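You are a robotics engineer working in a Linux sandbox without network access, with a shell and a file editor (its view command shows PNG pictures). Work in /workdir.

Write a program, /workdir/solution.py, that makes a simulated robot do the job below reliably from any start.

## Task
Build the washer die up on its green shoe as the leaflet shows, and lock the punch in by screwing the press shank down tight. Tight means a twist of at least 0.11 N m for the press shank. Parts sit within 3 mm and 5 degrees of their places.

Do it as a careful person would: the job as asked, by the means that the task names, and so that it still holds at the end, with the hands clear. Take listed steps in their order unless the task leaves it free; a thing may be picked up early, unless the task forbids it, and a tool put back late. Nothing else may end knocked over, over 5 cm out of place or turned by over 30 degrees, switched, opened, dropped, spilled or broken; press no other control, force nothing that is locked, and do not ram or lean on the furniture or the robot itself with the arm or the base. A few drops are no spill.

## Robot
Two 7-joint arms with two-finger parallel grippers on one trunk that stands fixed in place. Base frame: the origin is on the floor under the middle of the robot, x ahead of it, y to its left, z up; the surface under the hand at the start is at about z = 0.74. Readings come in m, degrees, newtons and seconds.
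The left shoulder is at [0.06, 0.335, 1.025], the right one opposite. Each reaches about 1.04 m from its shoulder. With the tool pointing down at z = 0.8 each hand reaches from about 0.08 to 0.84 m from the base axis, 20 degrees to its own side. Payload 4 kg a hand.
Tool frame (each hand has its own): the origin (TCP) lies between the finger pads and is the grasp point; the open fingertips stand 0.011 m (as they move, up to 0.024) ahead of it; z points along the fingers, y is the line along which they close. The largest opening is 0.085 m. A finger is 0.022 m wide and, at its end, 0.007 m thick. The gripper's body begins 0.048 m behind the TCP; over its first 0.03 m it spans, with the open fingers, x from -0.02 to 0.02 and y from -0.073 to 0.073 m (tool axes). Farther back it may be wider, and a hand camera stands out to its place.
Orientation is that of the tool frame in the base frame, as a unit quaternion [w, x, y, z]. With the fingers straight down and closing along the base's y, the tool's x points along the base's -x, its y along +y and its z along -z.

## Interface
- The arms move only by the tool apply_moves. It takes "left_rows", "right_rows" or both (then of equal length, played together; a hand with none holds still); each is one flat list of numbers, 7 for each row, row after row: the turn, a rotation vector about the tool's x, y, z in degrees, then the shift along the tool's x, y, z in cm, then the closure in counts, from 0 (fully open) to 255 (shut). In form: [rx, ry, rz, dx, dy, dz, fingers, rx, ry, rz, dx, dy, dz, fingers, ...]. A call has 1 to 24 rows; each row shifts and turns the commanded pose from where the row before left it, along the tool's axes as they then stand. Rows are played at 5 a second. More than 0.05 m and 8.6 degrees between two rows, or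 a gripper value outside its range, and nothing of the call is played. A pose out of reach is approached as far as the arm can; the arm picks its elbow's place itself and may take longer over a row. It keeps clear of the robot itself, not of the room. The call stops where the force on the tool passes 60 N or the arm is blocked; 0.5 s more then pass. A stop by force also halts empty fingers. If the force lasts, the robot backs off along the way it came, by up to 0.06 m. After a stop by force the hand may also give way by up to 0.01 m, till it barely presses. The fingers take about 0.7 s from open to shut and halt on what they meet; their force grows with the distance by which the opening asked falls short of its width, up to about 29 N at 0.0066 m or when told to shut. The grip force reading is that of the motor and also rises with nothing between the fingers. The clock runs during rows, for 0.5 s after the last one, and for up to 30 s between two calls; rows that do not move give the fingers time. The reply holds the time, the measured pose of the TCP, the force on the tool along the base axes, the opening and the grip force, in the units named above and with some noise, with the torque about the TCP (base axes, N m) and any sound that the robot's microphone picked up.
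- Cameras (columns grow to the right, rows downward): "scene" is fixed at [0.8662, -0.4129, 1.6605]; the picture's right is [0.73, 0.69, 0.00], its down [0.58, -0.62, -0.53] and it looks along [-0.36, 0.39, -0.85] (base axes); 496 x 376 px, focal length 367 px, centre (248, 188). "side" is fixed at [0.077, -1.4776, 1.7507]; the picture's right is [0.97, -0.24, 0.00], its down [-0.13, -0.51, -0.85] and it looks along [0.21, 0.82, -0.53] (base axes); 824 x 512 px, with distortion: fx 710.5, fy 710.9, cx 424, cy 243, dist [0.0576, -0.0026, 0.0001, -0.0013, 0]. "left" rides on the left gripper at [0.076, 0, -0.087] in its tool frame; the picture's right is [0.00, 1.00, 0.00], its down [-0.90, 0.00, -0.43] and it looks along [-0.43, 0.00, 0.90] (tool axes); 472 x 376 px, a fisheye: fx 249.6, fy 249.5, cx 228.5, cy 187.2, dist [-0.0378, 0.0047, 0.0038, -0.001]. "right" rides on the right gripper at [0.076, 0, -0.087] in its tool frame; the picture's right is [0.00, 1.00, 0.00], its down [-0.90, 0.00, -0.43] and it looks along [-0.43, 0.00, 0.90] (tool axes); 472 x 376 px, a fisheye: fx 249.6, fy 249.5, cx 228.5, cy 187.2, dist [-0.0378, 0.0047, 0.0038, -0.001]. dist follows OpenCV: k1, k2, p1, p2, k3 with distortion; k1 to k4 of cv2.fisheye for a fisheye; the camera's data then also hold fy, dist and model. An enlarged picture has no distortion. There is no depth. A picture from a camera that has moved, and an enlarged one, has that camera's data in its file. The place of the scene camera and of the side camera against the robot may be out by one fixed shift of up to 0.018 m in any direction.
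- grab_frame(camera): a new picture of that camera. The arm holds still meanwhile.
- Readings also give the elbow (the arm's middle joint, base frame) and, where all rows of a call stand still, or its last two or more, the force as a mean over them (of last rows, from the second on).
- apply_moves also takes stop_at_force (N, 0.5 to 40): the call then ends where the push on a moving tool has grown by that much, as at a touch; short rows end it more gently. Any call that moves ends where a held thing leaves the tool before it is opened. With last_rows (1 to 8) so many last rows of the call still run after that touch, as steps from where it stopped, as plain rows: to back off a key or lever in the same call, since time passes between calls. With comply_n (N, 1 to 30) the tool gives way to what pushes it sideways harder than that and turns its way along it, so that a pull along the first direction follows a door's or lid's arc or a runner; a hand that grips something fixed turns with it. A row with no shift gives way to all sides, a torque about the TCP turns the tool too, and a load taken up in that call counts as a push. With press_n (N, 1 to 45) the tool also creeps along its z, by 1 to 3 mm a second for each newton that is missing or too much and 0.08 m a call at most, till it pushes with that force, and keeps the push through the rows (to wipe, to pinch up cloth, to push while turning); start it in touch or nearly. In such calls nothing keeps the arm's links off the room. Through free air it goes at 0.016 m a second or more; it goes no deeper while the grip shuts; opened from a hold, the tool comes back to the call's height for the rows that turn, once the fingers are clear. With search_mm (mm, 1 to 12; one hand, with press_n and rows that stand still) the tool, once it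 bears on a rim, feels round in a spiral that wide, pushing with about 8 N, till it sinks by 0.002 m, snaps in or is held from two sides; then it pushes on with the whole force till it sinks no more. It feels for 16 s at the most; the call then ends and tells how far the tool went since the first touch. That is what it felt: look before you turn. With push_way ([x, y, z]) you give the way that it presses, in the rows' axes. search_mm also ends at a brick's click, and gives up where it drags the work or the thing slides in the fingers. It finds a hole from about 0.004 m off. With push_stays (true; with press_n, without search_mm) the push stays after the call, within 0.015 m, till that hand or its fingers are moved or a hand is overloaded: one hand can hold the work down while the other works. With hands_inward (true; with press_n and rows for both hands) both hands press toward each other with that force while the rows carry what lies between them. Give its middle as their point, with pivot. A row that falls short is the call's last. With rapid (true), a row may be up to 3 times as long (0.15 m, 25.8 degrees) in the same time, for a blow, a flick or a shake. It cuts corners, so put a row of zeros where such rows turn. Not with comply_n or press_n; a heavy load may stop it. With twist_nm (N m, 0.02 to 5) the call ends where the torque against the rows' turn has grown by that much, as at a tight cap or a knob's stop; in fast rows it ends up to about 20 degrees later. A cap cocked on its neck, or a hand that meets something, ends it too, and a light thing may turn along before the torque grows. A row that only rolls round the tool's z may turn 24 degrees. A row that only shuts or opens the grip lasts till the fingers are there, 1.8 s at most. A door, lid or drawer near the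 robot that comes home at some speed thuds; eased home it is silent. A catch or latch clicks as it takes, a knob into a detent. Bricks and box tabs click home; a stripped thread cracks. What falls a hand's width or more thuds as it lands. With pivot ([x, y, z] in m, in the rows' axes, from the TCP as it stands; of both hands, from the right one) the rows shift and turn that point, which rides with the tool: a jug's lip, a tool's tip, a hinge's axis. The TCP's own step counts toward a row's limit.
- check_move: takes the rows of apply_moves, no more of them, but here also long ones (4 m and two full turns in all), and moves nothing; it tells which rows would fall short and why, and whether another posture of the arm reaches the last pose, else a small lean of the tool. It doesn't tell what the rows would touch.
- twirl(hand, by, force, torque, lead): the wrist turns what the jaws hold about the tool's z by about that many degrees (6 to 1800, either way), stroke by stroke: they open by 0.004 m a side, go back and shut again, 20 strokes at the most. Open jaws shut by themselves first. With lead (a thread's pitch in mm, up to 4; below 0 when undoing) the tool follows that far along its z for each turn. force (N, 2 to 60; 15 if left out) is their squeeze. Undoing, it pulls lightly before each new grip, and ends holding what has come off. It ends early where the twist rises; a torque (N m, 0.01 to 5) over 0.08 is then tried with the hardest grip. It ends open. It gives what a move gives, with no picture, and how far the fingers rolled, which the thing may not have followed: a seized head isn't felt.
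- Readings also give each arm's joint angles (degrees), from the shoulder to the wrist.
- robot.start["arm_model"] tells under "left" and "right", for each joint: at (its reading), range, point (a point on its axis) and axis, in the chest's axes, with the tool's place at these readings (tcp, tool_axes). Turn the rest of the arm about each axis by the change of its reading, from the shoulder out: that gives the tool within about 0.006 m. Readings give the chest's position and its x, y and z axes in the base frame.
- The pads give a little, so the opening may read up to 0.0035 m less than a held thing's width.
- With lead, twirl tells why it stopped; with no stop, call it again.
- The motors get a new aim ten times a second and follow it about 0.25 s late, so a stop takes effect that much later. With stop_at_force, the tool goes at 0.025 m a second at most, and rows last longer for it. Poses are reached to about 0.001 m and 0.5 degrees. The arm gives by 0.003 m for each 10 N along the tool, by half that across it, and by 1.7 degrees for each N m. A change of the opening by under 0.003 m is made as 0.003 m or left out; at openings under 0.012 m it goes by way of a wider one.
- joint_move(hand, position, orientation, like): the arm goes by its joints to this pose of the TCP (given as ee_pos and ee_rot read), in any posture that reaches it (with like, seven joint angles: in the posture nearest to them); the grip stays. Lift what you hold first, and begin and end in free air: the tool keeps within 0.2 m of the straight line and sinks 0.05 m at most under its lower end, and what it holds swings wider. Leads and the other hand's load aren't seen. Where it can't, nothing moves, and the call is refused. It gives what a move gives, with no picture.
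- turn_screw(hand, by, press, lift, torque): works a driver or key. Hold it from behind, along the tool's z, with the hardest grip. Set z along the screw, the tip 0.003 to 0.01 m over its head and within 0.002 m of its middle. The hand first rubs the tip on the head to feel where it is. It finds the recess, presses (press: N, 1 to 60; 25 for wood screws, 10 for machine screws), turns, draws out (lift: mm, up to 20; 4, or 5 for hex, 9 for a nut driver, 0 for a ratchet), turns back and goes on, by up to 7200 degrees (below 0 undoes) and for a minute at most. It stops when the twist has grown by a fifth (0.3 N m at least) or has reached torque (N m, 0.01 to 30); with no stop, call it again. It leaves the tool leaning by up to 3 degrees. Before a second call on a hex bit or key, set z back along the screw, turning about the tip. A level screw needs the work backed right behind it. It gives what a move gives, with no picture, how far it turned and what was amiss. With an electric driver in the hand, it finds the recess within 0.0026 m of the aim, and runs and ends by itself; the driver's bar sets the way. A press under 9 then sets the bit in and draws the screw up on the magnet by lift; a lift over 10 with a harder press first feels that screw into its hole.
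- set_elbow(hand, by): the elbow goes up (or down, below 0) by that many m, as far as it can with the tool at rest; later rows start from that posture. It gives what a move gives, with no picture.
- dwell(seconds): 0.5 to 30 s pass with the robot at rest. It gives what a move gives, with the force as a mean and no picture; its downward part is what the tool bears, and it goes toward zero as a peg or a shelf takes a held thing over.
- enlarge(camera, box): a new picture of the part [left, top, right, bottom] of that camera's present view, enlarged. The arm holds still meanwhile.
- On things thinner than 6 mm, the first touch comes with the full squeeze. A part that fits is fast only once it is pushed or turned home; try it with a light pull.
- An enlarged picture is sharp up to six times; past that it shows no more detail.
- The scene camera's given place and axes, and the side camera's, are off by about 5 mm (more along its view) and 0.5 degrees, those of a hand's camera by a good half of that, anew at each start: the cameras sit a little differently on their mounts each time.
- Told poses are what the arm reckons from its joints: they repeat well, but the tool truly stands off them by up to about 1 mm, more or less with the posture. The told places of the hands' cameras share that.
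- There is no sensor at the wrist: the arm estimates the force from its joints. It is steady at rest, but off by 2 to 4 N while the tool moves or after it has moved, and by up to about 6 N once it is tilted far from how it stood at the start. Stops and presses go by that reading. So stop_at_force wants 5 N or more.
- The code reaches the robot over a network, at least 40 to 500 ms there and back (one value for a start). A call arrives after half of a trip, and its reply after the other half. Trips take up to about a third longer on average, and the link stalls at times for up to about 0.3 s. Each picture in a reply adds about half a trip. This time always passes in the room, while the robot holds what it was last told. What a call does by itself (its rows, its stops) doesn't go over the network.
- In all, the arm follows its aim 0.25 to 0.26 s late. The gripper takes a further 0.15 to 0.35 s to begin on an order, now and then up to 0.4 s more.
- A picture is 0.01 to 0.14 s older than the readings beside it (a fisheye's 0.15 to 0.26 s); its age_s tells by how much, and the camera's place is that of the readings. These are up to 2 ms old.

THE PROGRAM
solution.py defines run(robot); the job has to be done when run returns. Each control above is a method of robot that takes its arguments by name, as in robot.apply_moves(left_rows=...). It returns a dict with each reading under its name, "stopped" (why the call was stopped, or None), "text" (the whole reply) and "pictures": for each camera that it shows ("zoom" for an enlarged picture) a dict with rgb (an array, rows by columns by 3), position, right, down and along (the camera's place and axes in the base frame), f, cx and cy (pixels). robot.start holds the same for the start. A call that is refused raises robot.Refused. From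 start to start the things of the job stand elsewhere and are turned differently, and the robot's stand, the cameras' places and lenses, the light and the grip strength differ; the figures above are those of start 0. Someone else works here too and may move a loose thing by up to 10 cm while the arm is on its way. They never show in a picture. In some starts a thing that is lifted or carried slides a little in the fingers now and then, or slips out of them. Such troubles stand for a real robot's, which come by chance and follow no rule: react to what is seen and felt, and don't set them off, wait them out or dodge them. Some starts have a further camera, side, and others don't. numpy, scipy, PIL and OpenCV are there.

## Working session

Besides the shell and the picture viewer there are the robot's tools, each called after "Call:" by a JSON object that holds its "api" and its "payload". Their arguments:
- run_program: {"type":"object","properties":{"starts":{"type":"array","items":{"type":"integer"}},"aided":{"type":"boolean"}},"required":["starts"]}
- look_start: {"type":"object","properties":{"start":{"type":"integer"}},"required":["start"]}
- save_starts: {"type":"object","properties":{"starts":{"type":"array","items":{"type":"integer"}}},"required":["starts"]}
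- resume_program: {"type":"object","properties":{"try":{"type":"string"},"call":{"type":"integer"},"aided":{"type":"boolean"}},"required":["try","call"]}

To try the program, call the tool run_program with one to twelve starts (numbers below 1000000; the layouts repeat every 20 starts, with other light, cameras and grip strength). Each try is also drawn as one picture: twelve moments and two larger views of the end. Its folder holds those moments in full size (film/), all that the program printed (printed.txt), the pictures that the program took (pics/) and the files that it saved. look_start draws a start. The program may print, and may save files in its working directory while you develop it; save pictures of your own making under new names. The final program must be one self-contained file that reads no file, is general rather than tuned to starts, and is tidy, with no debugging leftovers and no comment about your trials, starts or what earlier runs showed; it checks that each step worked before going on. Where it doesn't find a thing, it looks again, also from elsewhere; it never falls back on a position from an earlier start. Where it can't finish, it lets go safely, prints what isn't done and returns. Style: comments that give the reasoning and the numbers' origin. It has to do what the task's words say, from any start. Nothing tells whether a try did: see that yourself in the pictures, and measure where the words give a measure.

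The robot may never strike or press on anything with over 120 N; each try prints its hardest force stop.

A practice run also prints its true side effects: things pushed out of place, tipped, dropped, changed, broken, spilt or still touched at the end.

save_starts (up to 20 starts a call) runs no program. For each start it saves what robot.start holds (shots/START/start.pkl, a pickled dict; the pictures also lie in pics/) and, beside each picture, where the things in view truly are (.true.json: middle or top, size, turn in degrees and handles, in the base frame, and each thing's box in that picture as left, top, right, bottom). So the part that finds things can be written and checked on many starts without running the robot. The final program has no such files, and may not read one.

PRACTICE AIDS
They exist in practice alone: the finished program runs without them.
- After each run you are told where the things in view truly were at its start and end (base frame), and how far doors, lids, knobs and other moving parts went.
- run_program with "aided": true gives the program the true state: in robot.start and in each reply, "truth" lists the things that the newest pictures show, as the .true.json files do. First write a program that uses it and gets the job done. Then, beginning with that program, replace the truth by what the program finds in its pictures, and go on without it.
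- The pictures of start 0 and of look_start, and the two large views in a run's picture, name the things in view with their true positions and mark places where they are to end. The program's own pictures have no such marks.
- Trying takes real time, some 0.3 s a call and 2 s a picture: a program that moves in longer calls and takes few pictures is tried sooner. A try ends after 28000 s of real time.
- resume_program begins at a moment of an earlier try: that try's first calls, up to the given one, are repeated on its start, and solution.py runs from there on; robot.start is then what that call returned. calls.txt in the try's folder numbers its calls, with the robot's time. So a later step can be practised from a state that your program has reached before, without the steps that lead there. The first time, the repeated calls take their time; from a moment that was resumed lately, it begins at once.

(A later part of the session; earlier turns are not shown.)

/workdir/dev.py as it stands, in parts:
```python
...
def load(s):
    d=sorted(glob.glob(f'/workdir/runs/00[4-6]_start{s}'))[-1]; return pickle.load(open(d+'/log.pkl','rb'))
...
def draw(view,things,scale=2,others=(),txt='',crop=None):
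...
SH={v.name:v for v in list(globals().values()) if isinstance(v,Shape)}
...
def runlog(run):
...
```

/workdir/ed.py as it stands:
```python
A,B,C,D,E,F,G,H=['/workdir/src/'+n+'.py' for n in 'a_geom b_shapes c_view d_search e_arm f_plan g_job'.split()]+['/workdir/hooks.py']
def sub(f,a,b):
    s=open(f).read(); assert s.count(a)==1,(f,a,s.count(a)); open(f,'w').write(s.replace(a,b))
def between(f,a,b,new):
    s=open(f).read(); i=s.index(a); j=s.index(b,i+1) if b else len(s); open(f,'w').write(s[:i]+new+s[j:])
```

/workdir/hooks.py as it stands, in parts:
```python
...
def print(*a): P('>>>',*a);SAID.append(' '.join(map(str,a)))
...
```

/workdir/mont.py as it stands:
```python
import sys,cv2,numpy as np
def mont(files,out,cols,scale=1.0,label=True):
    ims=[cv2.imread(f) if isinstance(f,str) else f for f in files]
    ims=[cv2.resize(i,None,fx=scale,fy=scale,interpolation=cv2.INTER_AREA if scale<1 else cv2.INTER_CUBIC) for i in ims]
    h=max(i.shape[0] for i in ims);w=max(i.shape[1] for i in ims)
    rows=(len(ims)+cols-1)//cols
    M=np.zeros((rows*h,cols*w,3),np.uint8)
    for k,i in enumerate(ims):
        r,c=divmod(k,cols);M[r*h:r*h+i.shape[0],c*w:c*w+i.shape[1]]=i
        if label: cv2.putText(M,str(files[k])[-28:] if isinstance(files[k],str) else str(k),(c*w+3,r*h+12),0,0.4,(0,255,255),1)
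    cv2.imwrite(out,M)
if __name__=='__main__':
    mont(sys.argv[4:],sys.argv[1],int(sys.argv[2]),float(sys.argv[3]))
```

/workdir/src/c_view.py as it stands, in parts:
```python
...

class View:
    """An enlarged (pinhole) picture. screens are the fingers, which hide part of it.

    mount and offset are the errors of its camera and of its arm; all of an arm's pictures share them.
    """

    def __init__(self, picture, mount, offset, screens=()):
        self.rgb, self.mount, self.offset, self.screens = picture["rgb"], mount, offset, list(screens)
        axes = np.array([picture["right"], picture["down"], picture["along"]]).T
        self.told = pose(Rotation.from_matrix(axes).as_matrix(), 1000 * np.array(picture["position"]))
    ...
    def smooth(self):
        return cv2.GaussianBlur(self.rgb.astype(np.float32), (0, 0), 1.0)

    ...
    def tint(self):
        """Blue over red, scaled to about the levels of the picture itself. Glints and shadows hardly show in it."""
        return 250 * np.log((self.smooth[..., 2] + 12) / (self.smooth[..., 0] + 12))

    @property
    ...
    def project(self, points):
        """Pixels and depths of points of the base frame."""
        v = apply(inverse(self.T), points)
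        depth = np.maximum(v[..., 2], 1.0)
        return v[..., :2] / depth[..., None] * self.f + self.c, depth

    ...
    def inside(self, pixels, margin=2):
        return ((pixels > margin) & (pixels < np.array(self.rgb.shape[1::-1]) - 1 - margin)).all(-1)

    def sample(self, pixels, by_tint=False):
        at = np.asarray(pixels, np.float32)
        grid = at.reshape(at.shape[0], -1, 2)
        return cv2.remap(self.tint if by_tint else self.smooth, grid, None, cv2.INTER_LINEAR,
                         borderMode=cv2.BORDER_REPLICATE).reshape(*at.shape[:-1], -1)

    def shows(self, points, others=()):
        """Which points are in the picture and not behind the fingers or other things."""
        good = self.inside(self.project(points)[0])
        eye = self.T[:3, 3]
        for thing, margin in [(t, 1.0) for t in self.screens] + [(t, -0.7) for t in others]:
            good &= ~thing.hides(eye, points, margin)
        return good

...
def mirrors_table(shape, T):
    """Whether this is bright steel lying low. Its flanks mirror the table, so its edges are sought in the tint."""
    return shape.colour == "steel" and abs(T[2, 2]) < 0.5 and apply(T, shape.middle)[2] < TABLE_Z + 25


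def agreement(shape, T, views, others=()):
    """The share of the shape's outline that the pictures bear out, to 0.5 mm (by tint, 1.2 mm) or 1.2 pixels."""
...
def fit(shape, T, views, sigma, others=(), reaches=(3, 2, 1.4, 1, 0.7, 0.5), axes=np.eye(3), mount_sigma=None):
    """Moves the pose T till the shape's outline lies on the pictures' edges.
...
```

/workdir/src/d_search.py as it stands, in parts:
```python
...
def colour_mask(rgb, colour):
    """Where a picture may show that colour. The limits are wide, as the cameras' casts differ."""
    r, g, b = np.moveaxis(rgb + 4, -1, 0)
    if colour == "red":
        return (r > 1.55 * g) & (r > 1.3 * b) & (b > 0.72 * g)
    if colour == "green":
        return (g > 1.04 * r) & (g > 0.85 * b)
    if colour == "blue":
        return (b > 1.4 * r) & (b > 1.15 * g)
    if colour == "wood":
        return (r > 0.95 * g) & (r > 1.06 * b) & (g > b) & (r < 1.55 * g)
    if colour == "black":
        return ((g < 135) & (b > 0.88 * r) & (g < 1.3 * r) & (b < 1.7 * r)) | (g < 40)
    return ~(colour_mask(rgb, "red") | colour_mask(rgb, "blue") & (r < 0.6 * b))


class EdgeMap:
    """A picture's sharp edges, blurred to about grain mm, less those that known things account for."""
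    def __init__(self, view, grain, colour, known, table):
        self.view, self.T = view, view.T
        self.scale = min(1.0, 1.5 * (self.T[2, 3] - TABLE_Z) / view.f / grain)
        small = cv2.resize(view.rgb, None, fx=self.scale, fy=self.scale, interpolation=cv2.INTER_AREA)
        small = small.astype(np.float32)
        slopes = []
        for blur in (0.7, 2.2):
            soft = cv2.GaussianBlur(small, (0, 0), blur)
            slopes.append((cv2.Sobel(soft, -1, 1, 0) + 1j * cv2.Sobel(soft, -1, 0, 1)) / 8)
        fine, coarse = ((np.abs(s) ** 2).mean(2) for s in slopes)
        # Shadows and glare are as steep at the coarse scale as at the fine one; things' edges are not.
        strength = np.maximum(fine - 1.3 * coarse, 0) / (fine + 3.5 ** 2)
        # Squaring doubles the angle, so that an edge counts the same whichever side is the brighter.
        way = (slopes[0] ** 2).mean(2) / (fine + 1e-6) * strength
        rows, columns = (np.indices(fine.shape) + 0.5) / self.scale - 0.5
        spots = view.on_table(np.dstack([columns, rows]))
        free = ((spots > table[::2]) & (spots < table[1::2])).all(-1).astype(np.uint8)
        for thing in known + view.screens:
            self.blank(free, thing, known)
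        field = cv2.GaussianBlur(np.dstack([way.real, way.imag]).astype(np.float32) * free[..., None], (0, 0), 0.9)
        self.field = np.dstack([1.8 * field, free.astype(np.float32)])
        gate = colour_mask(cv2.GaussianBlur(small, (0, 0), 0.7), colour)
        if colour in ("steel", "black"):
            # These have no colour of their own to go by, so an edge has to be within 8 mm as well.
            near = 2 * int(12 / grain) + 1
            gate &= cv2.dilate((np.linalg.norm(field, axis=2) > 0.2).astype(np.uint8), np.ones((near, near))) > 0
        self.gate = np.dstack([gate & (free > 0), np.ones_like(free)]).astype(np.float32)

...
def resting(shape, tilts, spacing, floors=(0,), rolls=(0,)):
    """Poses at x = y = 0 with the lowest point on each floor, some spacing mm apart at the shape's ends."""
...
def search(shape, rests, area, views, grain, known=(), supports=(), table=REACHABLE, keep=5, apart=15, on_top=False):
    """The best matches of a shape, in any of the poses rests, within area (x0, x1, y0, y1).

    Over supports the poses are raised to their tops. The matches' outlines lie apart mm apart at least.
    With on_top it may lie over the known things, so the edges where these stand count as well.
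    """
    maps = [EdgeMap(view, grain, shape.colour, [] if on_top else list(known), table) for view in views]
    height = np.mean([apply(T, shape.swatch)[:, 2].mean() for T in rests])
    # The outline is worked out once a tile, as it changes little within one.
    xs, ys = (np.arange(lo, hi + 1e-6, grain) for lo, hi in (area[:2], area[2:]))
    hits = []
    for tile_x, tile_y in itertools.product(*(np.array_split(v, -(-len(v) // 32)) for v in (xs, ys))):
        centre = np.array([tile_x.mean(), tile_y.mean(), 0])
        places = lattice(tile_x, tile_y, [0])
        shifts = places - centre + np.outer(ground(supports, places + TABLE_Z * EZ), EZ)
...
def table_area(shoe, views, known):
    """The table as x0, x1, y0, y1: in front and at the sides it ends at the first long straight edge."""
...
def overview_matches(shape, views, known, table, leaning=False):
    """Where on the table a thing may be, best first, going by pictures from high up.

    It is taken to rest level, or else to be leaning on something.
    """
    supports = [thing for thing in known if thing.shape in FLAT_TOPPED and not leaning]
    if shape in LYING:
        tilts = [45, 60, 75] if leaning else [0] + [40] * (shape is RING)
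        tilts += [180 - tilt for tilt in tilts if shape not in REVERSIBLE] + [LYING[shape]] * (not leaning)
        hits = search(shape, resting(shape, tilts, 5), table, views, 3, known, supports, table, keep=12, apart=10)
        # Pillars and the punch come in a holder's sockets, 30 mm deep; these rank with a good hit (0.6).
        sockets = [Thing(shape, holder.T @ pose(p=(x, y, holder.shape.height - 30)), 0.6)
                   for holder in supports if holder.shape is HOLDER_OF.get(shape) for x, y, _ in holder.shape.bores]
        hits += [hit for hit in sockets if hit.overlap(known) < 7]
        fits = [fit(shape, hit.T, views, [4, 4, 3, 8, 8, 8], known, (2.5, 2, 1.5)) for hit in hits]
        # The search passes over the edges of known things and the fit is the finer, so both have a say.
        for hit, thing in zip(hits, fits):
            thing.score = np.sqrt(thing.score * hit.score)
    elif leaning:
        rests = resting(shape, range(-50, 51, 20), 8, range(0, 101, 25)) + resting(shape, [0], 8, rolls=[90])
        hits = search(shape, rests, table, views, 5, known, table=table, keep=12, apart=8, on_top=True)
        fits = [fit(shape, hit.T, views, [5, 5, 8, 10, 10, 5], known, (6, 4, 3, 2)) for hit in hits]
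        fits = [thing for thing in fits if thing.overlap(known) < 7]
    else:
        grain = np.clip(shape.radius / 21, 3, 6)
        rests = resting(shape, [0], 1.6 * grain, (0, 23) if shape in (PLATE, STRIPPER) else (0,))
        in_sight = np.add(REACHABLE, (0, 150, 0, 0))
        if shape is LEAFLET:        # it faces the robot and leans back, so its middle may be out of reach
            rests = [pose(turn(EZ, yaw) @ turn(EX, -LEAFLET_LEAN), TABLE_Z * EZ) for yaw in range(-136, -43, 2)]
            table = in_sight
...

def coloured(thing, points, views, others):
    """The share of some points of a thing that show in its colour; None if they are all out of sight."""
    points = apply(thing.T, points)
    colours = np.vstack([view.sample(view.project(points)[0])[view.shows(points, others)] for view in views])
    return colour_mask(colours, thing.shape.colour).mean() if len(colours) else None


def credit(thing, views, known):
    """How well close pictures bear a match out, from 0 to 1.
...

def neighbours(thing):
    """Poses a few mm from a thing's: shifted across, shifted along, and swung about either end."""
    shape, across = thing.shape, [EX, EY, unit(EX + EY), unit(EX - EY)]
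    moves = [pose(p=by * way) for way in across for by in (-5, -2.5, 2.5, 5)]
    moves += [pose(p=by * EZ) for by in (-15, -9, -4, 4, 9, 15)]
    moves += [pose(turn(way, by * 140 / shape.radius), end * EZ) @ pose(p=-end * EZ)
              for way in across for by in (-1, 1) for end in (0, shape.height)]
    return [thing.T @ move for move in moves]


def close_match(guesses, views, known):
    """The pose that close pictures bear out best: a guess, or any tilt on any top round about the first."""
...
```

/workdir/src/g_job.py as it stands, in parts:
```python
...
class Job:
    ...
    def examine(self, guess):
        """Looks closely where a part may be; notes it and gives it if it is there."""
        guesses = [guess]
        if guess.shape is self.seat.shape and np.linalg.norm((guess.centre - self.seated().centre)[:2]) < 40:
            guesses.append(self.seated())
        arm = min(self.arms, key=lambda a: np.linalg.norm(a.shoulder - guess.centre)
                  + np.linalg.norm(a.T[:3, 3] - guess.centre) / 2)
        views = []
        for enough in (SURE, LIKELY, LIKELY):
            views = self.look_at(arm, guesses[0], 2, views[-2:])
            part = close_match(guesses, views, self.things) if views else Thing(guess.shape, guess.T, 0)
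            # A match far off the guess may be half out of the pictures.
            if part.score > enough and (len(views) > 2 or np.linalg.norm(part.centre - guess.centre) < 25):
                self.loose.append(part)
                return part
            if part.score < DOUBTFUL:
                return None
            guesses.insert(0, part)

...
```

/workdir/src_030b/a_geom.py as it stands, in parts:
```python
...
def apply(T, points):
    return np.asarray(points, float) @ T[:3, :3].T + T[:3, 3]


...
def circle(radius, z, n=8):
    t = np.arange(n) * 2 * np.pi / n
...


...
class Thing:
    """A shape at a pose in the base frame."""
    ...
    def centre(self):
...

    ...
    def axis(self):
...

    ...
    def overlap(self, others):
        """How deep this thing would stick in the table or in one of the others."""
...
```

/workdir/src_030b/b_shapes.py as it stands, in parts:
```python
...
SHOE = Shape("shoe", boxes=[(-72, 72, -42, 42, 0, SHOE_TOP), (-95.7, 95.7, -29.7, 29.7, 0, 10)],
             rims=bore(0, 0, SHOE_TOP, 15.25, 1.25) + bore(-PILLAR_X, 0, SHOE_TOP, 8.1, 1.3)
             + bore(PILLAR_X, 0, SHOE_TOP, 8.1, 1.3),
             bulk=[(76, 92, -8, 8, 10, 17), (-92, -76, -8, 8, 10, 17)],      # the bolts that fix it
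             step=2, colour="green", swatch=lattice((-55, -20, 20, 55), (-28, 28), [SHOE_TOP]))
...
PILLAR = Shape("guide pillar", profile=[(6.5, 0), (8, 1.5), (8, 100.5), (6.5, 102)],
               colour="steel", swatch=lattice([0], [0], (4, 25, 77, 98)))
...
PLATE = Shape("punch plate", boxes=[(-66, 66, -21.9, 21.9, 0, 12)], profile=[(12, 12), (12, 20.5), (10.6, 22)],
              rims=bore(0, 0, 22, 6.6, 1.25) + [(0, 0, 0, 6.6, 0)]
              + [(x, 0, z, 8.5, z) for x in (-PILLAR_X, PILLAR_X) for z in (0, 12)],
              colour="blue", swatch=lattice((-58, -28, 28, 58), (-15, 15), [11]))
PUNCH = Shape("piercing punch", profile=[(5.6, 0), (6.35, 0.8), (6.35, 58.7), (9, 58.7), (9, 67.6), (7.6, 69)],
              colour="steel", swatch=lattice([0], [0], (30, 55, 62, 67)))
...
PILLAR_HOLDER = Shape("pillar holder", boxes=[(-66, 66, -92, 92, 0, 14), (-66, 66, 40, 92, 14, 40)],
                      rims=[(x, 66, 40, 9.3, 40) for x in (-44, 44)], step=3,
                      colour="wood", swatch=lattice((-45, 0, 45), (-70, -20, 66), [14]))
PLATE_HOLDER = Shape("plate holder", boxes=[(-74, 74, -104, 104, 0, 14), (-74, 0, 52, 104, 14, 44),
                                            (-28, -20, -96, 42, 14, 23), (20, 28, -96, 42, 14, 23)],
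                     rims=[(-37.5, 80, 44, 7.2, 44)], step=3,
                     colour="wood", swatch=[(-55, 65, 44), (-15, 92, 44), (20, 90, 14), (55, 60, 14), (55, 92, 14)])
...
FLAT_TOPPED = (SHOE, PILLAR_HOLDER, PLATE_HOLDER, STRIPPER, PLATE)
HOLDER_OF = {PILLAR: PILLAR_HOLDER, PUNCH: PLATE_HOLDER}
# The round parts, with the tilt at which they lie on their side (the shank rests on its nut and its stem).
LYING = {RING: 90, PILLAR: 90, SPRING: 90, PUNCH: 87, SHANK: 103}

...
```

```bash
cd /workdir && export OMP_NUM_THREADS=1; cat > t41.py <<'EOF'
from dev import *
L=runlog('034_start75');l=[x for x in L if x['tag']=='close' and abs(x['t']-1479.9)<.2][0];g=l['guesses'][-1];V,K=l['views'],l['known']
f=fit(PLATE,g.T,V,[4,4,4,8,8,8],K);print(f.centre,f.score,credit(f,V,K),[round(agreement(PLATE,f.T,[v],K),2) for v in V],coloured(f,PLATE.swatch,V,K),[coloured(f,circle(9.5,z),V,K+[f]) for z in (22,0)],f.overlap(K))
a=np.hstack([cv2.resize(draw(v,[f],1,K),(380,380)) for v in V[:4]])
L=runlog('034_start77');l=[x for x in L if x['tag']=='close' and abs(x['t']-1601.8)<.2][0]
b=np.hstack([cv2.resize(draw(v,l['r'],1,l['known']),(380,380)) for v in l['views'][:4]])
cv2.imwrite('v/m.png',np.vstack([a,b]))
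EOF
python3 t41.py
```

```text
[ 461.07 -461.93  806.12] 0.5776416242366443 0.021574631107615334 [np.float64(0.56), np.float64(0.64), np.float64(0.5), np.float64(0.53)] 0.875 [np.float64(0.0), np.float64(0.125)] -0.1020020740796781
```

View /workdir/v/m.png

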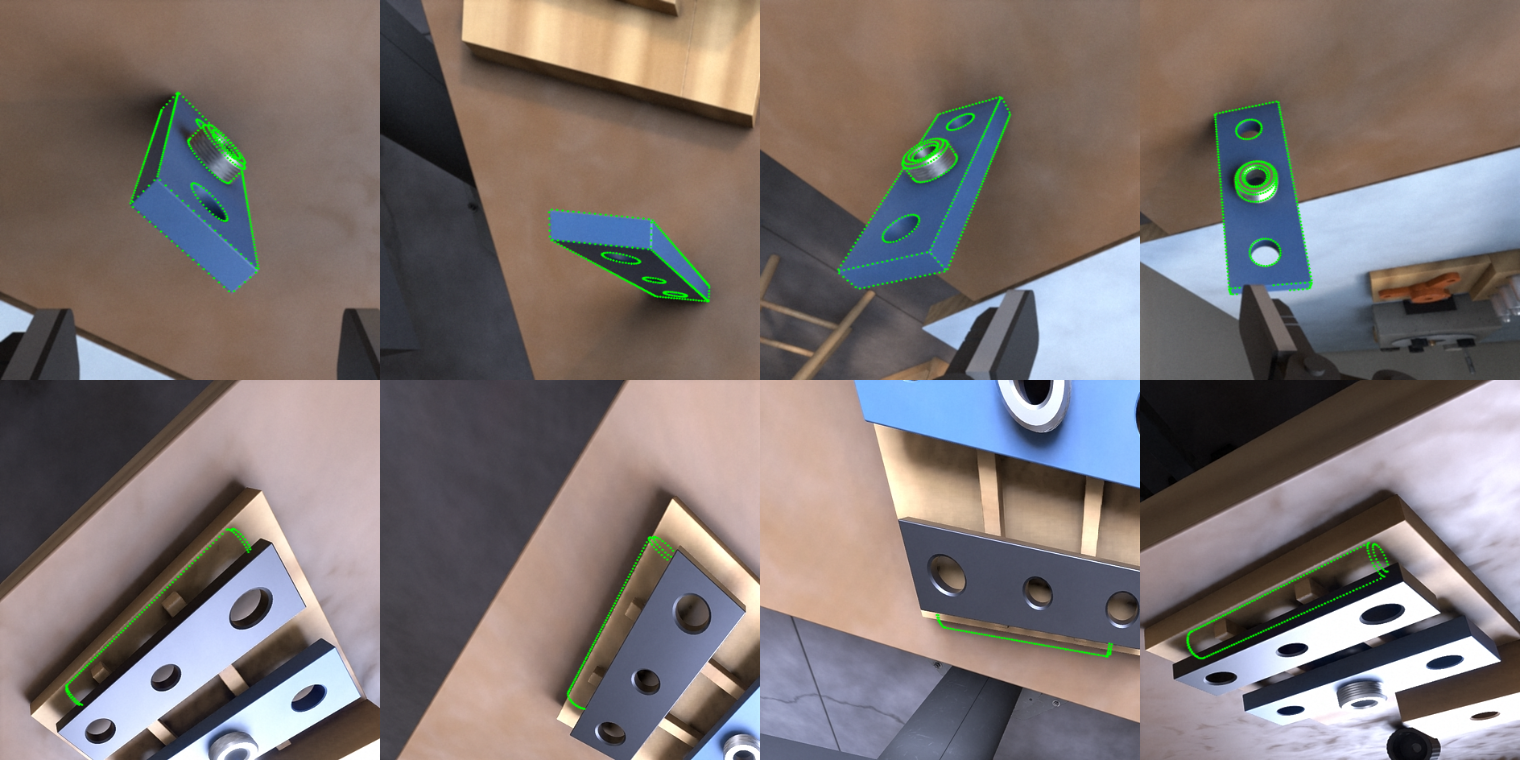

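```bash
cd /workdir && export OMP_NUM_THREADS=1; cat > t42.py <<'EOF'
from dev import *
import os
def stats(th,V,K):
    p=apply(th.T,th.shape.swatch);t=np.concatenate([v.sample(v.project(p)[0],True)[v.shows(p,K),0] for v in V])
    return np.percentile(t,[25,50,75]) if len(t) else np.full(3,np.nan)
rows=collections.defaultdict(list)
for d in sorted(glob.glob('runs/03[034]_*')+glob.glob('runs/02[369]_*')):
    if not os.path.exists(d+'/log.pkl'): continue
    raw=pickle.load(open(d+'/log.pkl','rb'))
    idx=[i for i,l in enumerate(raw) if l['tag']=='close' and l.get('truth') and l['r'][0][2]>.25 and mirrors_table(SH[l['r'][0][0]],l['r'][0][1])]
    if not idx: continue
    L=runlog(d[5:])
    for i in idx:
        l=L[i];r=l['r'][0];e=min([np.linalg.norm(np.array(t['centre'])*1000-r.centre) for t in l['truth'] if t['name']==r.shape.name]+[999])
        if e<3 or e>40: rows[(r.shape.name,e<3)].append((*stats(r,l['views'],l['known']),r.score,d[5:]))
for k,v in rows.items():
    m=np.array([x[:4] for x in v]);print(k,len(v),'median tint: percentiles 0,10,50,90,100',np.nanpercentile(m[:,1],[0,10,50,90,100]).round(),'upper quartile',np.nanpercentile(m[:,2],[0,10,50,90,100]).round())
    if not k[1]: print('   ',[(x[4][-2:],round(x[1]),round(x[3],2)) for x in v if x[3]>.32][:14])
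EOF
python3 t42.py 2>&1 | sed 's/np.float64//g' | cut -c1-420
```

```text
('guide pillar', np.True_) 32 median tint: percentiles 0,10,50,90,100 [-8.  3. 18. 31. 33.] upper quartile [ 5. 14. 26. 38. 47.]
('piercing punch', np.True_) 19 median tint: percentiles 0,10,50,90,100 [ 4.  7. 18. 29. 52.] upper quartile [12. 17. 25. 41. 59.]
('guide pillar', np.False_) 56 median tint: percentiles 0,10,50,90,100 [-145. -110.  -93.  -29.   76.] upper quartile [-118. -102.  -66.   23.   78.]
    [('49', -104, (0.37)), ('65', -87, (0.37)), ('77', -96, (0.41)), ('77', -102, (0.35)), ('77', -100, (0.49)), ('77', -104, (0.46)), ('77', -98, (0.45)), ('77', -105, (0.45)), ('77', -105, (0.42)), ('77', -100, (0.42)), ('77', -105, (0.43)), ('77', -103, (0.49)), ('77', -91, (0.39)), ('77', -86, (0.33))]
('die ring', np.True_) 4 median tint: percentiles 0,10,50,90,100 [ 8. 10. 16. 32. 38.] upper quartile [21. 22. 30. 41. 45.]
('die ring', np.False_) 13 median tint: percentiles 0,10,50,90,100 [-70. -62. -19.  51.  52.] upper quartile [-66. -55.   9.  57.  61.]
    [('69', -59, (0.53)), ('69', 6, (0.44)), ('69', 12, (0.35)), ('69', -49, (0.49)), ('69', -70, (0.48)), ('69', -63, (0.33)), ('74', -46, (0.44))]
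```

```bash
cd /workdir && export OMP_NUM_THREADS=1; grep -n "FORCED DROP die ring" -A40 runs/034_start69/log.txt | grep -E "ring|Trying" | grep -v -E "overview|PLAN" | cut -c1-150 | head -16; cat > /tmp/e1.py <<'EOF'
from ed import *
sub(C,'''    """Whether this is bright steel lying low. Its flanks mirror the table, so its edges are sought in the tint."""
    return shape.colour == "steel" and''','''    """Whether this is a steel rod lying low. Its flanks mirror the table, so its edges are sought in the tint."""
    return shape in (PILLAR, PUNCH) and''')
between(D,"def coloured(thing, points, views, others):","def neighbours(thing):",'''def colours_at(thing, points, views, others, by_tint=False):
    """What the pictures show at those of a thing's points that are in sight."""
    points = apply(thing.T, points)
    return np.vstack([view.sample(view.project(points)[0], by_tint)[view.shows(points, others)] for view in views])


def colour_fit(thing, views, known):
    """How well a match's colour suits its kind, from 0 to 1. Glare and shade may spoil over half of the points."""
    shape = thing.shape
    tests = [(colour_mask(colours_at(thing, shape.swatch, views, known), shape.colour), 1)]
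    if shape is PLATE and abs(thing.axis[2]) > 0.5:
        # From above it looks much alike either way up, but round the hole it is bare steel on top and blue below.
        top, below = (colours_at(thing, circle(9.5, z), views, known + [thing]) for z in (shape.height, 0))
        tests += [(~colour_mask(top, "blue"), 2), (colour_mask(below, "blue"), 2)]
    if mirrors_table(shape, thing.T):
        # Along its middle a rod is grey, a tint of -10 or more; the table and the wood have -60 to -110.
        tests.append((colours_at(thing, shape.swatch, views, known, True) > -30, 2))
    return min([1] + [passed.mean() ** power / 0.4 for passed, power in tests if len(passed)])


def credit(thing, views, known):
    """How well close pictures bear a match out, from 0 to 1.

    A false match often suits one picture, so two at least have to agree. It may also have
    the wrong colour, or stick in something else whose edges it has borrowed.
    """
    marks = [agreement(thing.shape, thing.T, [view], known)
             for view in views if view.shows(thing.points(), known).sum() > 60]
    marks += [0.2] * (2 - len(marks))
    room = np.clip((7 - thing.overlap(known)) / 4, 0, 1)
    return np.prod(marks) ** (1 / len(marks)) * colour_fit(thing, views, known) * room


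''')
sub(D,"""        rests = resting(shape, range(-50, 51, 20), 8, range(0, 101, 25)) + resting(shape, [0], 8, rolls=[90])
""","""        rests = resting(shape, range(-50, 51, 20), 8, range(0, 101, 25))
        rests += resting(shape, [0], 8, rolls=(-90, 90)) + resting(shape, (-90, 90), 16)       # on edge, on end
""")
EOF
PYTHONPATH=. python3 /tmp/e1.py; awk 'length>120 {print FILENAME": "FNR}' src/*.py; grep -n "^def " src/d_search.py | sed -n 7,14p; python3 t33.py | head -1
```

```text
30:[ 342.9] FORCED DROP die ring [459.9 106.7 795.4]
31-[ 345.5] >>> Trying again: the part slipped out of the fingers.
32-[ 353.3]   close(2) die ring at [433.2 102.6 780.6] tilt 84.6 score 0.28 err [  5.2 -43.4  25.6] true tilt 90 from [459.7 106.7 750.1] 9s
33-[ 376.7]   close(4) die ring at [451.4  85.  755.1] tilt 86.4 score 0.26 err [ 23.4 -61.    0.1] true tilt 90 from [433.2 102.6 780.6] 17s
34-[ 410.9]   close(4) die ring at [471.9  89.8 762.8] tilt 74.2 score 0.29 err [ 43.9 -56.2   7.8] true tilt 90 from [451.4  85.  755.1] 16s
37-[ 490.9]   close(2) die ring at [ 272.5 -215.2  753.4] tilt 88.2 score 0.53 err [-155.5 -361.2   -1.6] true tilt 90 from [ 285.3 -200.   767.2] 4s
39-[ 511.0]   hover d [ 0.3 -0.6  0. ] die ring at [ 272.7 -215.8  753.4] tilt 88.1 score 0.22 err [-155.3 -361.8   -1.6] true tilt 90
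41-[ 511.0] >>> Trying again: the die ring is no longer where it was.
43-[ 530.8]   close(2) die ring at [ 255.6 -210.   757.1] tilt 89.5 score 0.44 err [-172.4 -356.     2.1] true tilt 90 from [ 272.5 -215.2  753.4] 13s
44-[ 555.0]   close(4) die ring at [ 255.5 -206.5  753.4] tilt 90.0 score 0.35 err [-172.5 -352.5   -1.6] true tilt 90 from [ 255.6 -210.   757.1] 19s
46-[ 591.4]   hover d [ 0.2 -0.3  0. ] die ring at [ 255.7 -206.9  753.5] tilt 90.0 score 0.11 err [-172.3 -352.9   -1.5] true tilt 90
48-[ 591.4] >>> Trying again: the die ring is no longer where it was.
49-[ 606.6]   close(2) die ring at [ 271.2 -210.9  757.5] tilt 82.6 score 0.49 err [-156.8 -356.9    2.5] true tilt 90 from [ 255.5 -206.5  753.4] 10s
52-[ 634.9]   hover d [-2.  -0.4  0. ] die ring at [ 269.2 -211.3  757.5] tilt 82.7 score 0.27 err [-158.8 -357.3    2.5] true tilt 90
54-[ 640.4] >>> Trying again: the fingers shut to 0 mm on a part 30 mm wide.
55-[ 656.8]   close(2) die ring at [ 271.2 -211.5  758.9] tilt 79.5 score 0.48 err [-156.8 -357.5    3.9] true tilt 90 from [ 271.2 -210.9  757.5] 9s
175:def overview_matches(shape, views, known, table, leaning=False):
215:def colours_at(thing, points, views, others, by_tint=False):
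221:def colour_fit(thing, views, known):
235:def credit(thing, views, known):
248:def neighbours(thing):
258:def close_match(guesses, views, known):
308:def calibrate(shoe, views):
337:def match_in_hand(held, tool, view, known):
Counter({'ok': 1275, 'empty': 376, 'miss': 80, 'far': 47})
```

```bash
cd /workdir && export OMP_NUM_THREADS=1; cat > t43.py <<'EOF'
from dev import *
cases=pickle.load(open('v/closecases.pkl','rb'))
cs=[c for c in cases if c[0]=='empty' and c[6]>.33 and c[1][:3] in('033','034')]
cs=cs[:7]+cs[7::5]+[c for c in cases if c[0]=='miss' and c[1][:3] in('033','034')]
cs+=[c for c in cases if c[0]=='ok' and c[5]>20 and c[1][:3] in('033','034')][::4]
last=None;out=[]
for c in cs:
    if c[1]!=last: L=runlog(c[1]);last=c[1]
    l=L[c[2]];r=close_match(l['guesses'],l['views'],l['known'])
    print(f'{c[0]} {c[1][-2:]} {c[3][-6:]} t{c[5]} n{c[8]} {c[6]:.2f}/{min(999,np.linalg.norm(l["r"][0].centre-c[4])):.0f} -> {r.score:.2f}/{min(999,np.linalg.norm(r.centre-c[4])):.0f}',flush=True)
EOF
cat > t44.py <<'EOF'
import dev
from dev import *
import os
mt=dev.mirrors_table
for d in sorted(glob.glob('runs/03[034]_*')+glob.glob('runs/02[369]_*')):
    if not os.path.exists(d+'/log.pkl'): continue
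    raw=pickle.load(open(d+'/log.pkl','rb'));todo=[];seen=set()
    for i,l in enumerate(raw[:-1]):
        if l['tag']!='survey' or not l['known']: continue
        for nxt in raw[i+1:i+4]:
          for t in nxt.get('truth') or []:
            c=np.array(t['centre'])*1000;key=(t['name'],*(c//20))
            if t['name'] in('guide pillar','piercing punch') and 75<t['tilt']<105 and c[2]>700 and key not in seen and not any(n==t['name'] and np.linalg.norm(Thing(SH[n],T).centre-c)<15 for n,T,_ in l['known']):
                seen.add(key);todo.append((i,t['name'],c))
    if not todo: continue
    L=runlog(d[5:])
    for i,n,c in todo[:2]:
        l=L[i];V,K=l['views'],l['known'];table=table_area([k for k in K if k.shape is SHOE][0],V,K)
        m=overview_matches(SH[n],V,K,table)
        f=lambda ms,s:' '.join(f'{s(x):.2f}'+'*'*int(np.linalg.norm((x.centre-c)[:2])<35) for x in sorted(ms,key=lambda x:-s(x))[:5])
        print(d[5:8],d[-2:],n[-6:],f(m,lambda x:x.score),'|',f(m,lambda x:x.score*colour_fit(x,V,K)),flush=True)
EOF
(timeout 1100 python3 t43.py > v/a.txt 2>&1 &); timeout 560 python3 t44.py
```

```text
023 40 pillar 0.35 0.31 0.31 0.22 0.21* | 0.35 0.22 0.13* 0.00 0.00
023 42 pillar 0.36* 0.25 0.24 | 0.36* 0.25 0.24
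023 43 pillar 0.47* 0.23* 0.18 0.16 | 0.47* 0.23* 0.18 0.16
026 49 pillar 0.48* 0.33 0.29* 0.29 | 0.48* 0.33 0.29* 0.29
026 50 pillar 0.36 0.35* 0.33* 0.32 0.23* | 0.36 0.35* 0.33* 0.32 0.14*
026 51 pillar 0.39* 0.30 0.29 0.18 | 0.39* 0.29 0.15 0.00
029 57  punch 0.36 0.35* 0.28 0.28 0.24 | 0.36 0.35* 0.28 0.24 0.18
030 64 pillar 0.38* 0.37 0.23 0.14 | 0.38* 0.37 0.07 0.00
030 65 pillar 0.41* 0.37 0.37 | 0.41* 0.37 0.37
030 65  punch 0.39* 0.29 0.21 | 0.39* 0.29 0.00
030 67 pillar 0.43* 0.41 0.33 0.24* | 0.43* 0.41 0.33 0.01*
030 67 pillar 0.41* 0.32 0.29 | 0.32 0.29 0.05*
030 68 pillar 0.53* 0.38* 0.32 | 0.53* 0.38* 0.32
030 68 pillar 0.53 0.38 0.32 | 0.53 0.38 0.32
033 73  punch 0.35 0.28 0.27 0.26* 0.18* | 0.35 0.28 0.26* 0.12 0.11*
034 74  punch 0.29 0.29* 0.26 0.25* | 0.29 0.29* 0.26 0.25*
034 76 pillar 0.41* 0.35 0.31 0.25 0.23* | 0.31 0.25* 0.25 0.20* 0.00
034 77 pillar 0.33 0.32 0.29 0.27 0.25 | 0.33 0.29 0.27 0.25 0.14
```

```bash
cd /workdir && export OMP_NUM_THREADS=1; cat > t45.py <<'EOF'
from dev import *
L=runlog('034_start77');S=[l for l in L if l['tag']=='survey'][1:];c=np.array([512,285,748.]);ims=[]
for l in S[:3]:
    V,K=l['views'],[k for k in l['known'] if not(k.shape is PILLAR and k.centre[1]<0)];table=table_area([k for k in K if k.shape is SHOE][0],V,K)
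    for lean in (False,True):
        m=overview_matches(PILLAR,V,K,table,lean);print(lean,' '.join(f'{x.score:.2f}'+'*'*int(np.linalg.norm((x.centre-c)[:2])<35) for x in m),flush=True)
    for top in (False,True):
        h=search(PILLAR,resting(PILLAR,[90],5),table,V,3,K,(),table,keep=12,apart=10,on_top=top);print('  raw',top,' '.join(f'{x.score:.2f}'+'*'*int(np.linalg.norm((x.centre-c)[:2])<20) for x in h))
for v in S[0]['views'][:4]:
    u=v.project(c)[0]
    if v.inside(u): ims.append(cv2.resize(cv2.getRectSubPix(v.rgb[...,::-1].copy(),(220,220),tuple(map(float,u))),(330,330)))
cv2.imwrite('v/m.png',np.hstack(ims))
EOF
python3 t45.py; sleep 200; cat v/a.txt
```

```text
False 0.33 0.32 0.29 0.27 0.25 0.22
True 0.40 0.36 0.31
  raw False 0.31 0.28 0.27 0.26 0.26 0.25 0.24 0.24 0.23 0.22 0.22 0.22
  raw True 0.39 0.38 0.36 0.34 0.34 0.33 0.32 0.32 0.31 0.31 0.31 0.31
False 0.42 0.37 0.32 0.29 0.26 0.24 0.23
True 0.38 0.38 0.28 0.23
  raw False 0.41 0.26 0.25 0.24 0.24 0.24 0.24 0.23 0.22 0.22 0.22 0.22
  raw True 0.51 0.45 0.45 0.44 0.43 0.40 0.38 0.36 0.36 0.35 0.35 0.35
False 0.34 0.33 0.24 0.23 0.22 0.20
True 0.29 0.28 0.28 0.25 0.19
  raw False 0.31 0.24 0.23 0.22 0.21 0.20 0.20 0.19 0.19 0.19 0.19 0.19
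  raw True 0.48 0.48 0.47 0.45 0.37 0.36 0.34 0.34 0.34 0.33 0.33 0.33
empty 69  plate t90 n2 0.35/999 -> 0.35/999
empty 69  plate t90 n4 0.33/960 -> 0.33/960
empty 69  plate t90 n2 0.43/956 -> 0.43/956
empty 69  plate t90 n2 0.34/729 -> 0.34/729
empty 69  plate t90 n2 0.35/724 -> 0.35/724
empty 69  plate t90 n2 0.39/999 -> 0.39/999
empty 69 e ring t90 n2 0.53/393 -> 0.29/395
empty 69 e ring t90 n2 0.44/396 -> 0.30/396
empty 74 e ring t90 n2 0.44/464 -> 0.29/467
empty 77 pillar t90 n2 0.49/455 -> 0.33/451
empty 77 pillar t90 n4 0.42/452 -> 0.19/487
empty 77 pillar t90 n4 0.33/438 -> 0.18/422
empty 77  plate t0 n2 0.37/398 -> 0.37/398
empty 77 pillar t90 n4 0.42/500 -> 0.13/485
empty 77 pillar t90 n2 0.42/427 -> 0.48/419
miss 64 e ring t0 n2 0.32/9 -> 0.24/10
miss 70  shank t90 n2 0.14/12 -> 0.14/12
miss 71  plate t180 n4 0.11/101 -> 0.11/101
miss 73  punch t87 n2 0.33/10 -> 0.30/2
miss 73  shank t180 n2 0.19/9 -> 0.19/9
miss 69 e ring t90 n2 0.28/51 -> 0.28/51
miss 69 e ring t90 n4 0.26/65 -> 0.13/64
miss 74  punch t87 n2 0.31/3 -> 0.16/28
miss 74  punch t87 n2 0.29/29 -> 0.59/1
miss 75 spring t90 n2 0.31/11 -> 0.31/11
miss 75  plate t90 n2 0.24/23 -> 0.60/0
miss 75  plate t90 n4 0.14/23 -> 0.55/0
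```

View /workdir/v/m.png

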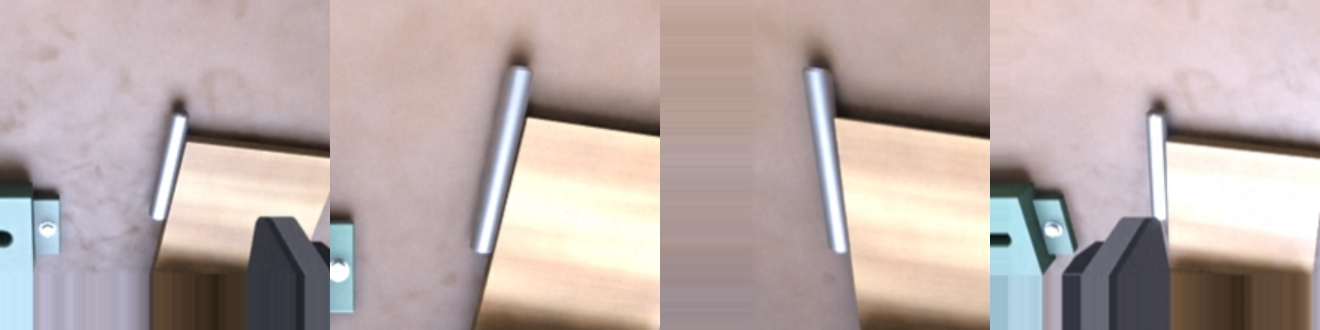

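```bash
cd /workdir && export OMP_NUM_THREADS=1; cat > /tmp/e1.py <<'EOF'
from ed import *
sub(B,"HOLDER_OF = {PILLAR: PILLAR_HOLDER, PUNCH: PLATE_HOLDER}\n","HOLDER_OF = {PILLAR: PILLAR_HOLDER, PUNCH: PLATE_HOLDER}\nRODS = (PILLAR, PUNCH)\n")
sub(C,"return shape in (PILLAR, PUNCH) and","return shape in RODS and")
sub(D,'''    if colour == "black":
''','''    if colour == "grey":        # a lying rod's middle has 0.96 or more of blue to red, the table and the wood 0.6 to 0.8
        return (b > 0.88 * r) & (b < 1.5 * r)
    if colour == "black":
''')
sub(D,'''        # Along its middle a rod is grey, a tint of -10 or more; the table and the wood have -60 to -110.
        tests.append((colours_at(thing, shape.swatch, views, known, True) > -30, 2))''','''        tests.append((colour_mask(colours_at(thing, shape.swatch, views, known), "grey"), 2))''')
sub(D,"def colours_at(thing, points, views, others, by_tint=False):","def colours_at(thing, points, views, others):")
sub(D,"view.sample(view.project(points)[0], by_tint)[view.shows","view.sample(view.project(points)[0])[view.shows")
sub(D,"""        small = small.astype(np.float32)
        slopes = []
        for blur in (0.7, 2.2):
            soft = cv2.GaussianBlur(small, (0, 0), blur)
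""","""        small = small.astype(np.float32)
        levels = np.dstack([tint_of(small)] * 3) if colour == "grey" else small
        slopes = []
        for blur in (0.7, 2.2):
            soft = cv2.GaussianBlur(levels, (0, 0), blur)
""")
sub(D,'if colour in ("steel", "black"):','if colour in ("steel", "grey", "black"):')
sub(D,"""    maps = [EdgeMap(view, grain, shape.colour, [] if on_top""","""    colour = "grey" if all(mirrors_table(shape, T) for T in rests) else shape.colour
    maps = [EdgeMap(view, grain, colour, [] if on_top""")
sub(D,"""        # Pillars and the punch come in""","""        if shape in RODS and not leaning:       # once more by the tint alone, which tells a lying rod better
            hits += search(shape, resting(shape, [LYING[shape]], 5), table, views, 3, known, table=table, apart=10)
        # Pillars and the punch come in""")
sub(C,'''        """Blue over red, scaled to about the levels of the picture itself. Glints and shadows hardly show in it."""
        return 250 * np.log((self.smooth[..., 2] + 12) / (self.smooth[..., 0] + 12))
''','''        return tint_of(self.smooth)
''')
sub(C,'''class View:
''','''def tint_of(rgb):
    """Blue over red, scaled to about the levels of the picture itself. Glints and shadows hardly show in it."""
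    return 250 * np.log((rgb[..., 2] + 12) / (rgb[..., 0] + 12))


class View:
''')
sub(G,"""            # A match far off the guess may be half out of the pictures.
            if part.score > enough and (len(views) > 2 or np.linalg.norm(part.centre - guess.centre) < 25):""","""            # A match far off the guess may be half out of the pictures, and one by the tint is less exacting.
            plain = np.linalg.norm(part.centre - guess.centre) < 25 and not mirrors_table(part.shape, part.T)
            if part.score > enough and (len(views) > 2 or plain):""")
EOF
PYTHONPATH=. python3 /tmp/e1.py; awk 'length>120 {print FILENAME": "FNR}' src/*.py; tail -n +28 v/a.txt | tr '\n' ';'; echo; sed -i "s/,'|',f(m,lambda x:x.score\*colour_fit(x,V,K))//" t44.py; pkill -f t43.py; (python3 t45.py | grep -v raw > v/b.txt &); timeout 560 python3 t44.py; cat v/b.txt
```

```text
src/d_search.py: 22
miss 76 pillar t90 n2 0.33/34 -> 0.33/34;miss 76  plate t0 n4 0.26/44 -> 0.26/44;
023 40 pillar 0.35 0.31 0.31 0.22 0.21*
023 42 pillar 0.39* 0.25 0.24 0.21*
023 43 pillar 0.47* 0.23* 0.18 0.16
026 49 pillar 0.48* 0.33 0.29* 0.29
026 50 pillar 0.38* 0.36 0.33* 0.32 0.23*
026 51 pillar 0.40* 0.30 0.29 0.18
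029 57  punch 0.36 0.35* 0.28 0.28 0.24
030 64 pillar 0.40* 0.37 0.23 0.14
030 65 pillar 0.41* 0.37 0.37
030 65  punch 0.41* 0.29 0.21
030 67 pillar 0.43* 0.41 0.33 0.25*
030 67 pillar 0.46* 0.32 0.29
030 68 pillar 0.53* 0.38* 0.32
030 68 pillar 0.53 0.38 0.32
033 73  punch 0.35 0.32* 0.28 0.27 0.18*
034 74  punch 0.29 0.29* 0.26* 0.26 0.25
034 76 pillar 0.41* 0.35 0.31 0.25 0.23*
034 77 pillar 0.33 0.33 0.32 0.29 0.27
False 0.33 0.33 0.32 0.29 0.27 0.25 0.24 0.22 0.02
True 0.40 0.36 0.31
False 0.42 0.37 0.32 0.29 0.26 0.24 0.23 0.19 0.17 0.07
True 0.38 0.38 0.28 0.23
False 0.34 0.33 0.24 0.23 0.22 0.21 0.20 0.04
True 0.29 0.28 0.28 0.25 0.19
```

```bash
cd /workdir && awk 'length>120 {print FILENAME": "FNR}' src/*.py; sed -n 1,60p src/d_search.py; wc -l src/*.py; ls runs | tail -5
```

```text
src/d_search.py: 22
# ---------------------------------------------------------------- finding things

REACHABLE = (150, 900, -650, 650)       # x0, x1, y0, y1 of what the two hands can reach
FLAT = [5, 5, 1, 0.01, 0.01, 4]         # how far a first match of something lying flat may be out

# The share of an outline that close pictures bear out: some 0.6 for a part, 0.45 for bright steel lying down.
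# Stray edges can make up 0.4 in two pictures, but under 0.3 in four.
SURE, LIKELY, DOUBTFUL = 0.45, 0.34, 0.18


def colour_mask(rgb, colour):
    """Where a picture may show that colour. The limits are wide, as the cameras' casts differ."""
    r, g, b = np.moveaxis(rgb + 4, -1, 0)
    if colour == "red":
        return (r > 1.55 * g) & (r > 1.3 * b) & (b > 0.72 * g)
    if colour == "green":
        return (g > 1.04 * r) & (g > 0.85 * b)
    if colour == "blue":
        return (b > 1.4 * r) & (b > 1.15 * g)
    if colour == "wood":
        return (r > 0.95 * g) & (r > 1.06 * b) & (g > b) & (r < 1.55 * g)
    if colour == "grey":        # a lying rod's middle has 0.96 or more of blue to red, the table and the wood 0.6 to 0.8
        return (b > 0.88 * r) & (b < 1.5 * r)
    if colour == "black":
        return ((g < 135) & (b > 0.88 * r) & (g < 1.3 * r) & (b < 1.7 * r)) | (g < 40)
    return ~(colour_mask(rgb, "red") | colour_mask(rgb, "blue") & (r < 0.6 * b))


class EdgeMap:
    """A picture's sharp edges, blurred to about grain mm, less those that known things account for."""

    def __init__(self, view, grain, colour, known, table):
        self.view, self.T = view, view.T
        self.scale = min(1.0, 1.5 * (self.T[2, 3] - TABLE_Z) / view.f / grain)
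        small = cv2.resize(view.rgb, None, fx=self.scale, fy=self.scale, interpolation=cv2.INTER_AREA)
        small = small.astype(np.float32)
        levels = np.dstack([tint_of(small)] * 3) if colour == "grey" else small
        slopes = []
        for blur in (0.7, 2.2):
            soft = cv2.GaussianBlur(levels, (0, 0), blur)
            slopes.append((cv2.Sobel(soft, -1, 1, 0) + 1j * cv2.Sobel(soft, -1, 0, 1)) / 8)
        fine, coarse = ((np.abs(s) ** 2).mean(2) for s in slopes)
        # Shadows and glare are as steep at the coarse scale as at the fine one; things' edges are not.
        strength = np.maximum(fine - 1.3 * coarse, 0) / (fine + 3.5 ** 2)
        # Squaring doubles the angle, so that an edge counts the same whichever side is the brighter.
        way = (slopes[0] ** 2).mean(2) / (fine + 1e-6) * strength
        rows, columns = (np.indices(fine.shape) + 0.5) / self.scale - 0.5
        spots = view.on_table(np.dstack([columns, rows]))
        free = ((spots > table[::2]) & (spots < table[1::2])).all(-1).astype(np.uint8)
        for thing in known + view.screens:
            self.blank(free, thing, known)
        field = cv2.GaussianBlur(np.dstack([way.real, way.imag]).astype(np.float32) * free[..., None], (0, 0), 0.9)
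        self.field = np.dstack([1.8 * field, free.astype(np.float32)])
        gate = colour_mask(cv2.GaussianBlur(small, (0, 0), 0.7), colour)
        if colour in ("steel", "grey", "black"):
            # These have no colour of their own to go by, so an edge has to be within 8 mm as well.
            near = 2 * int(12 / grain) + 1
            gate &= cv2.dilate((np.linalg.norm(field, axis=2) > 0.2).astype(np.uint8), np.ones((near, near))) > 0
        self.gate = np.dstack([gate & (free > 0), np.ones_like(free)]).astype(np.float32)

  223 src/a_geom.py
   70 src/b_shapes.py
  149 src/c_view.py
  366 src/d_search.py
  187 src/e_arm.py
  190 src/f_plan.py
  450 src/g_job.py
 1635 total
034_start74
034_start75
034_start76
034_start77
034_start78
```

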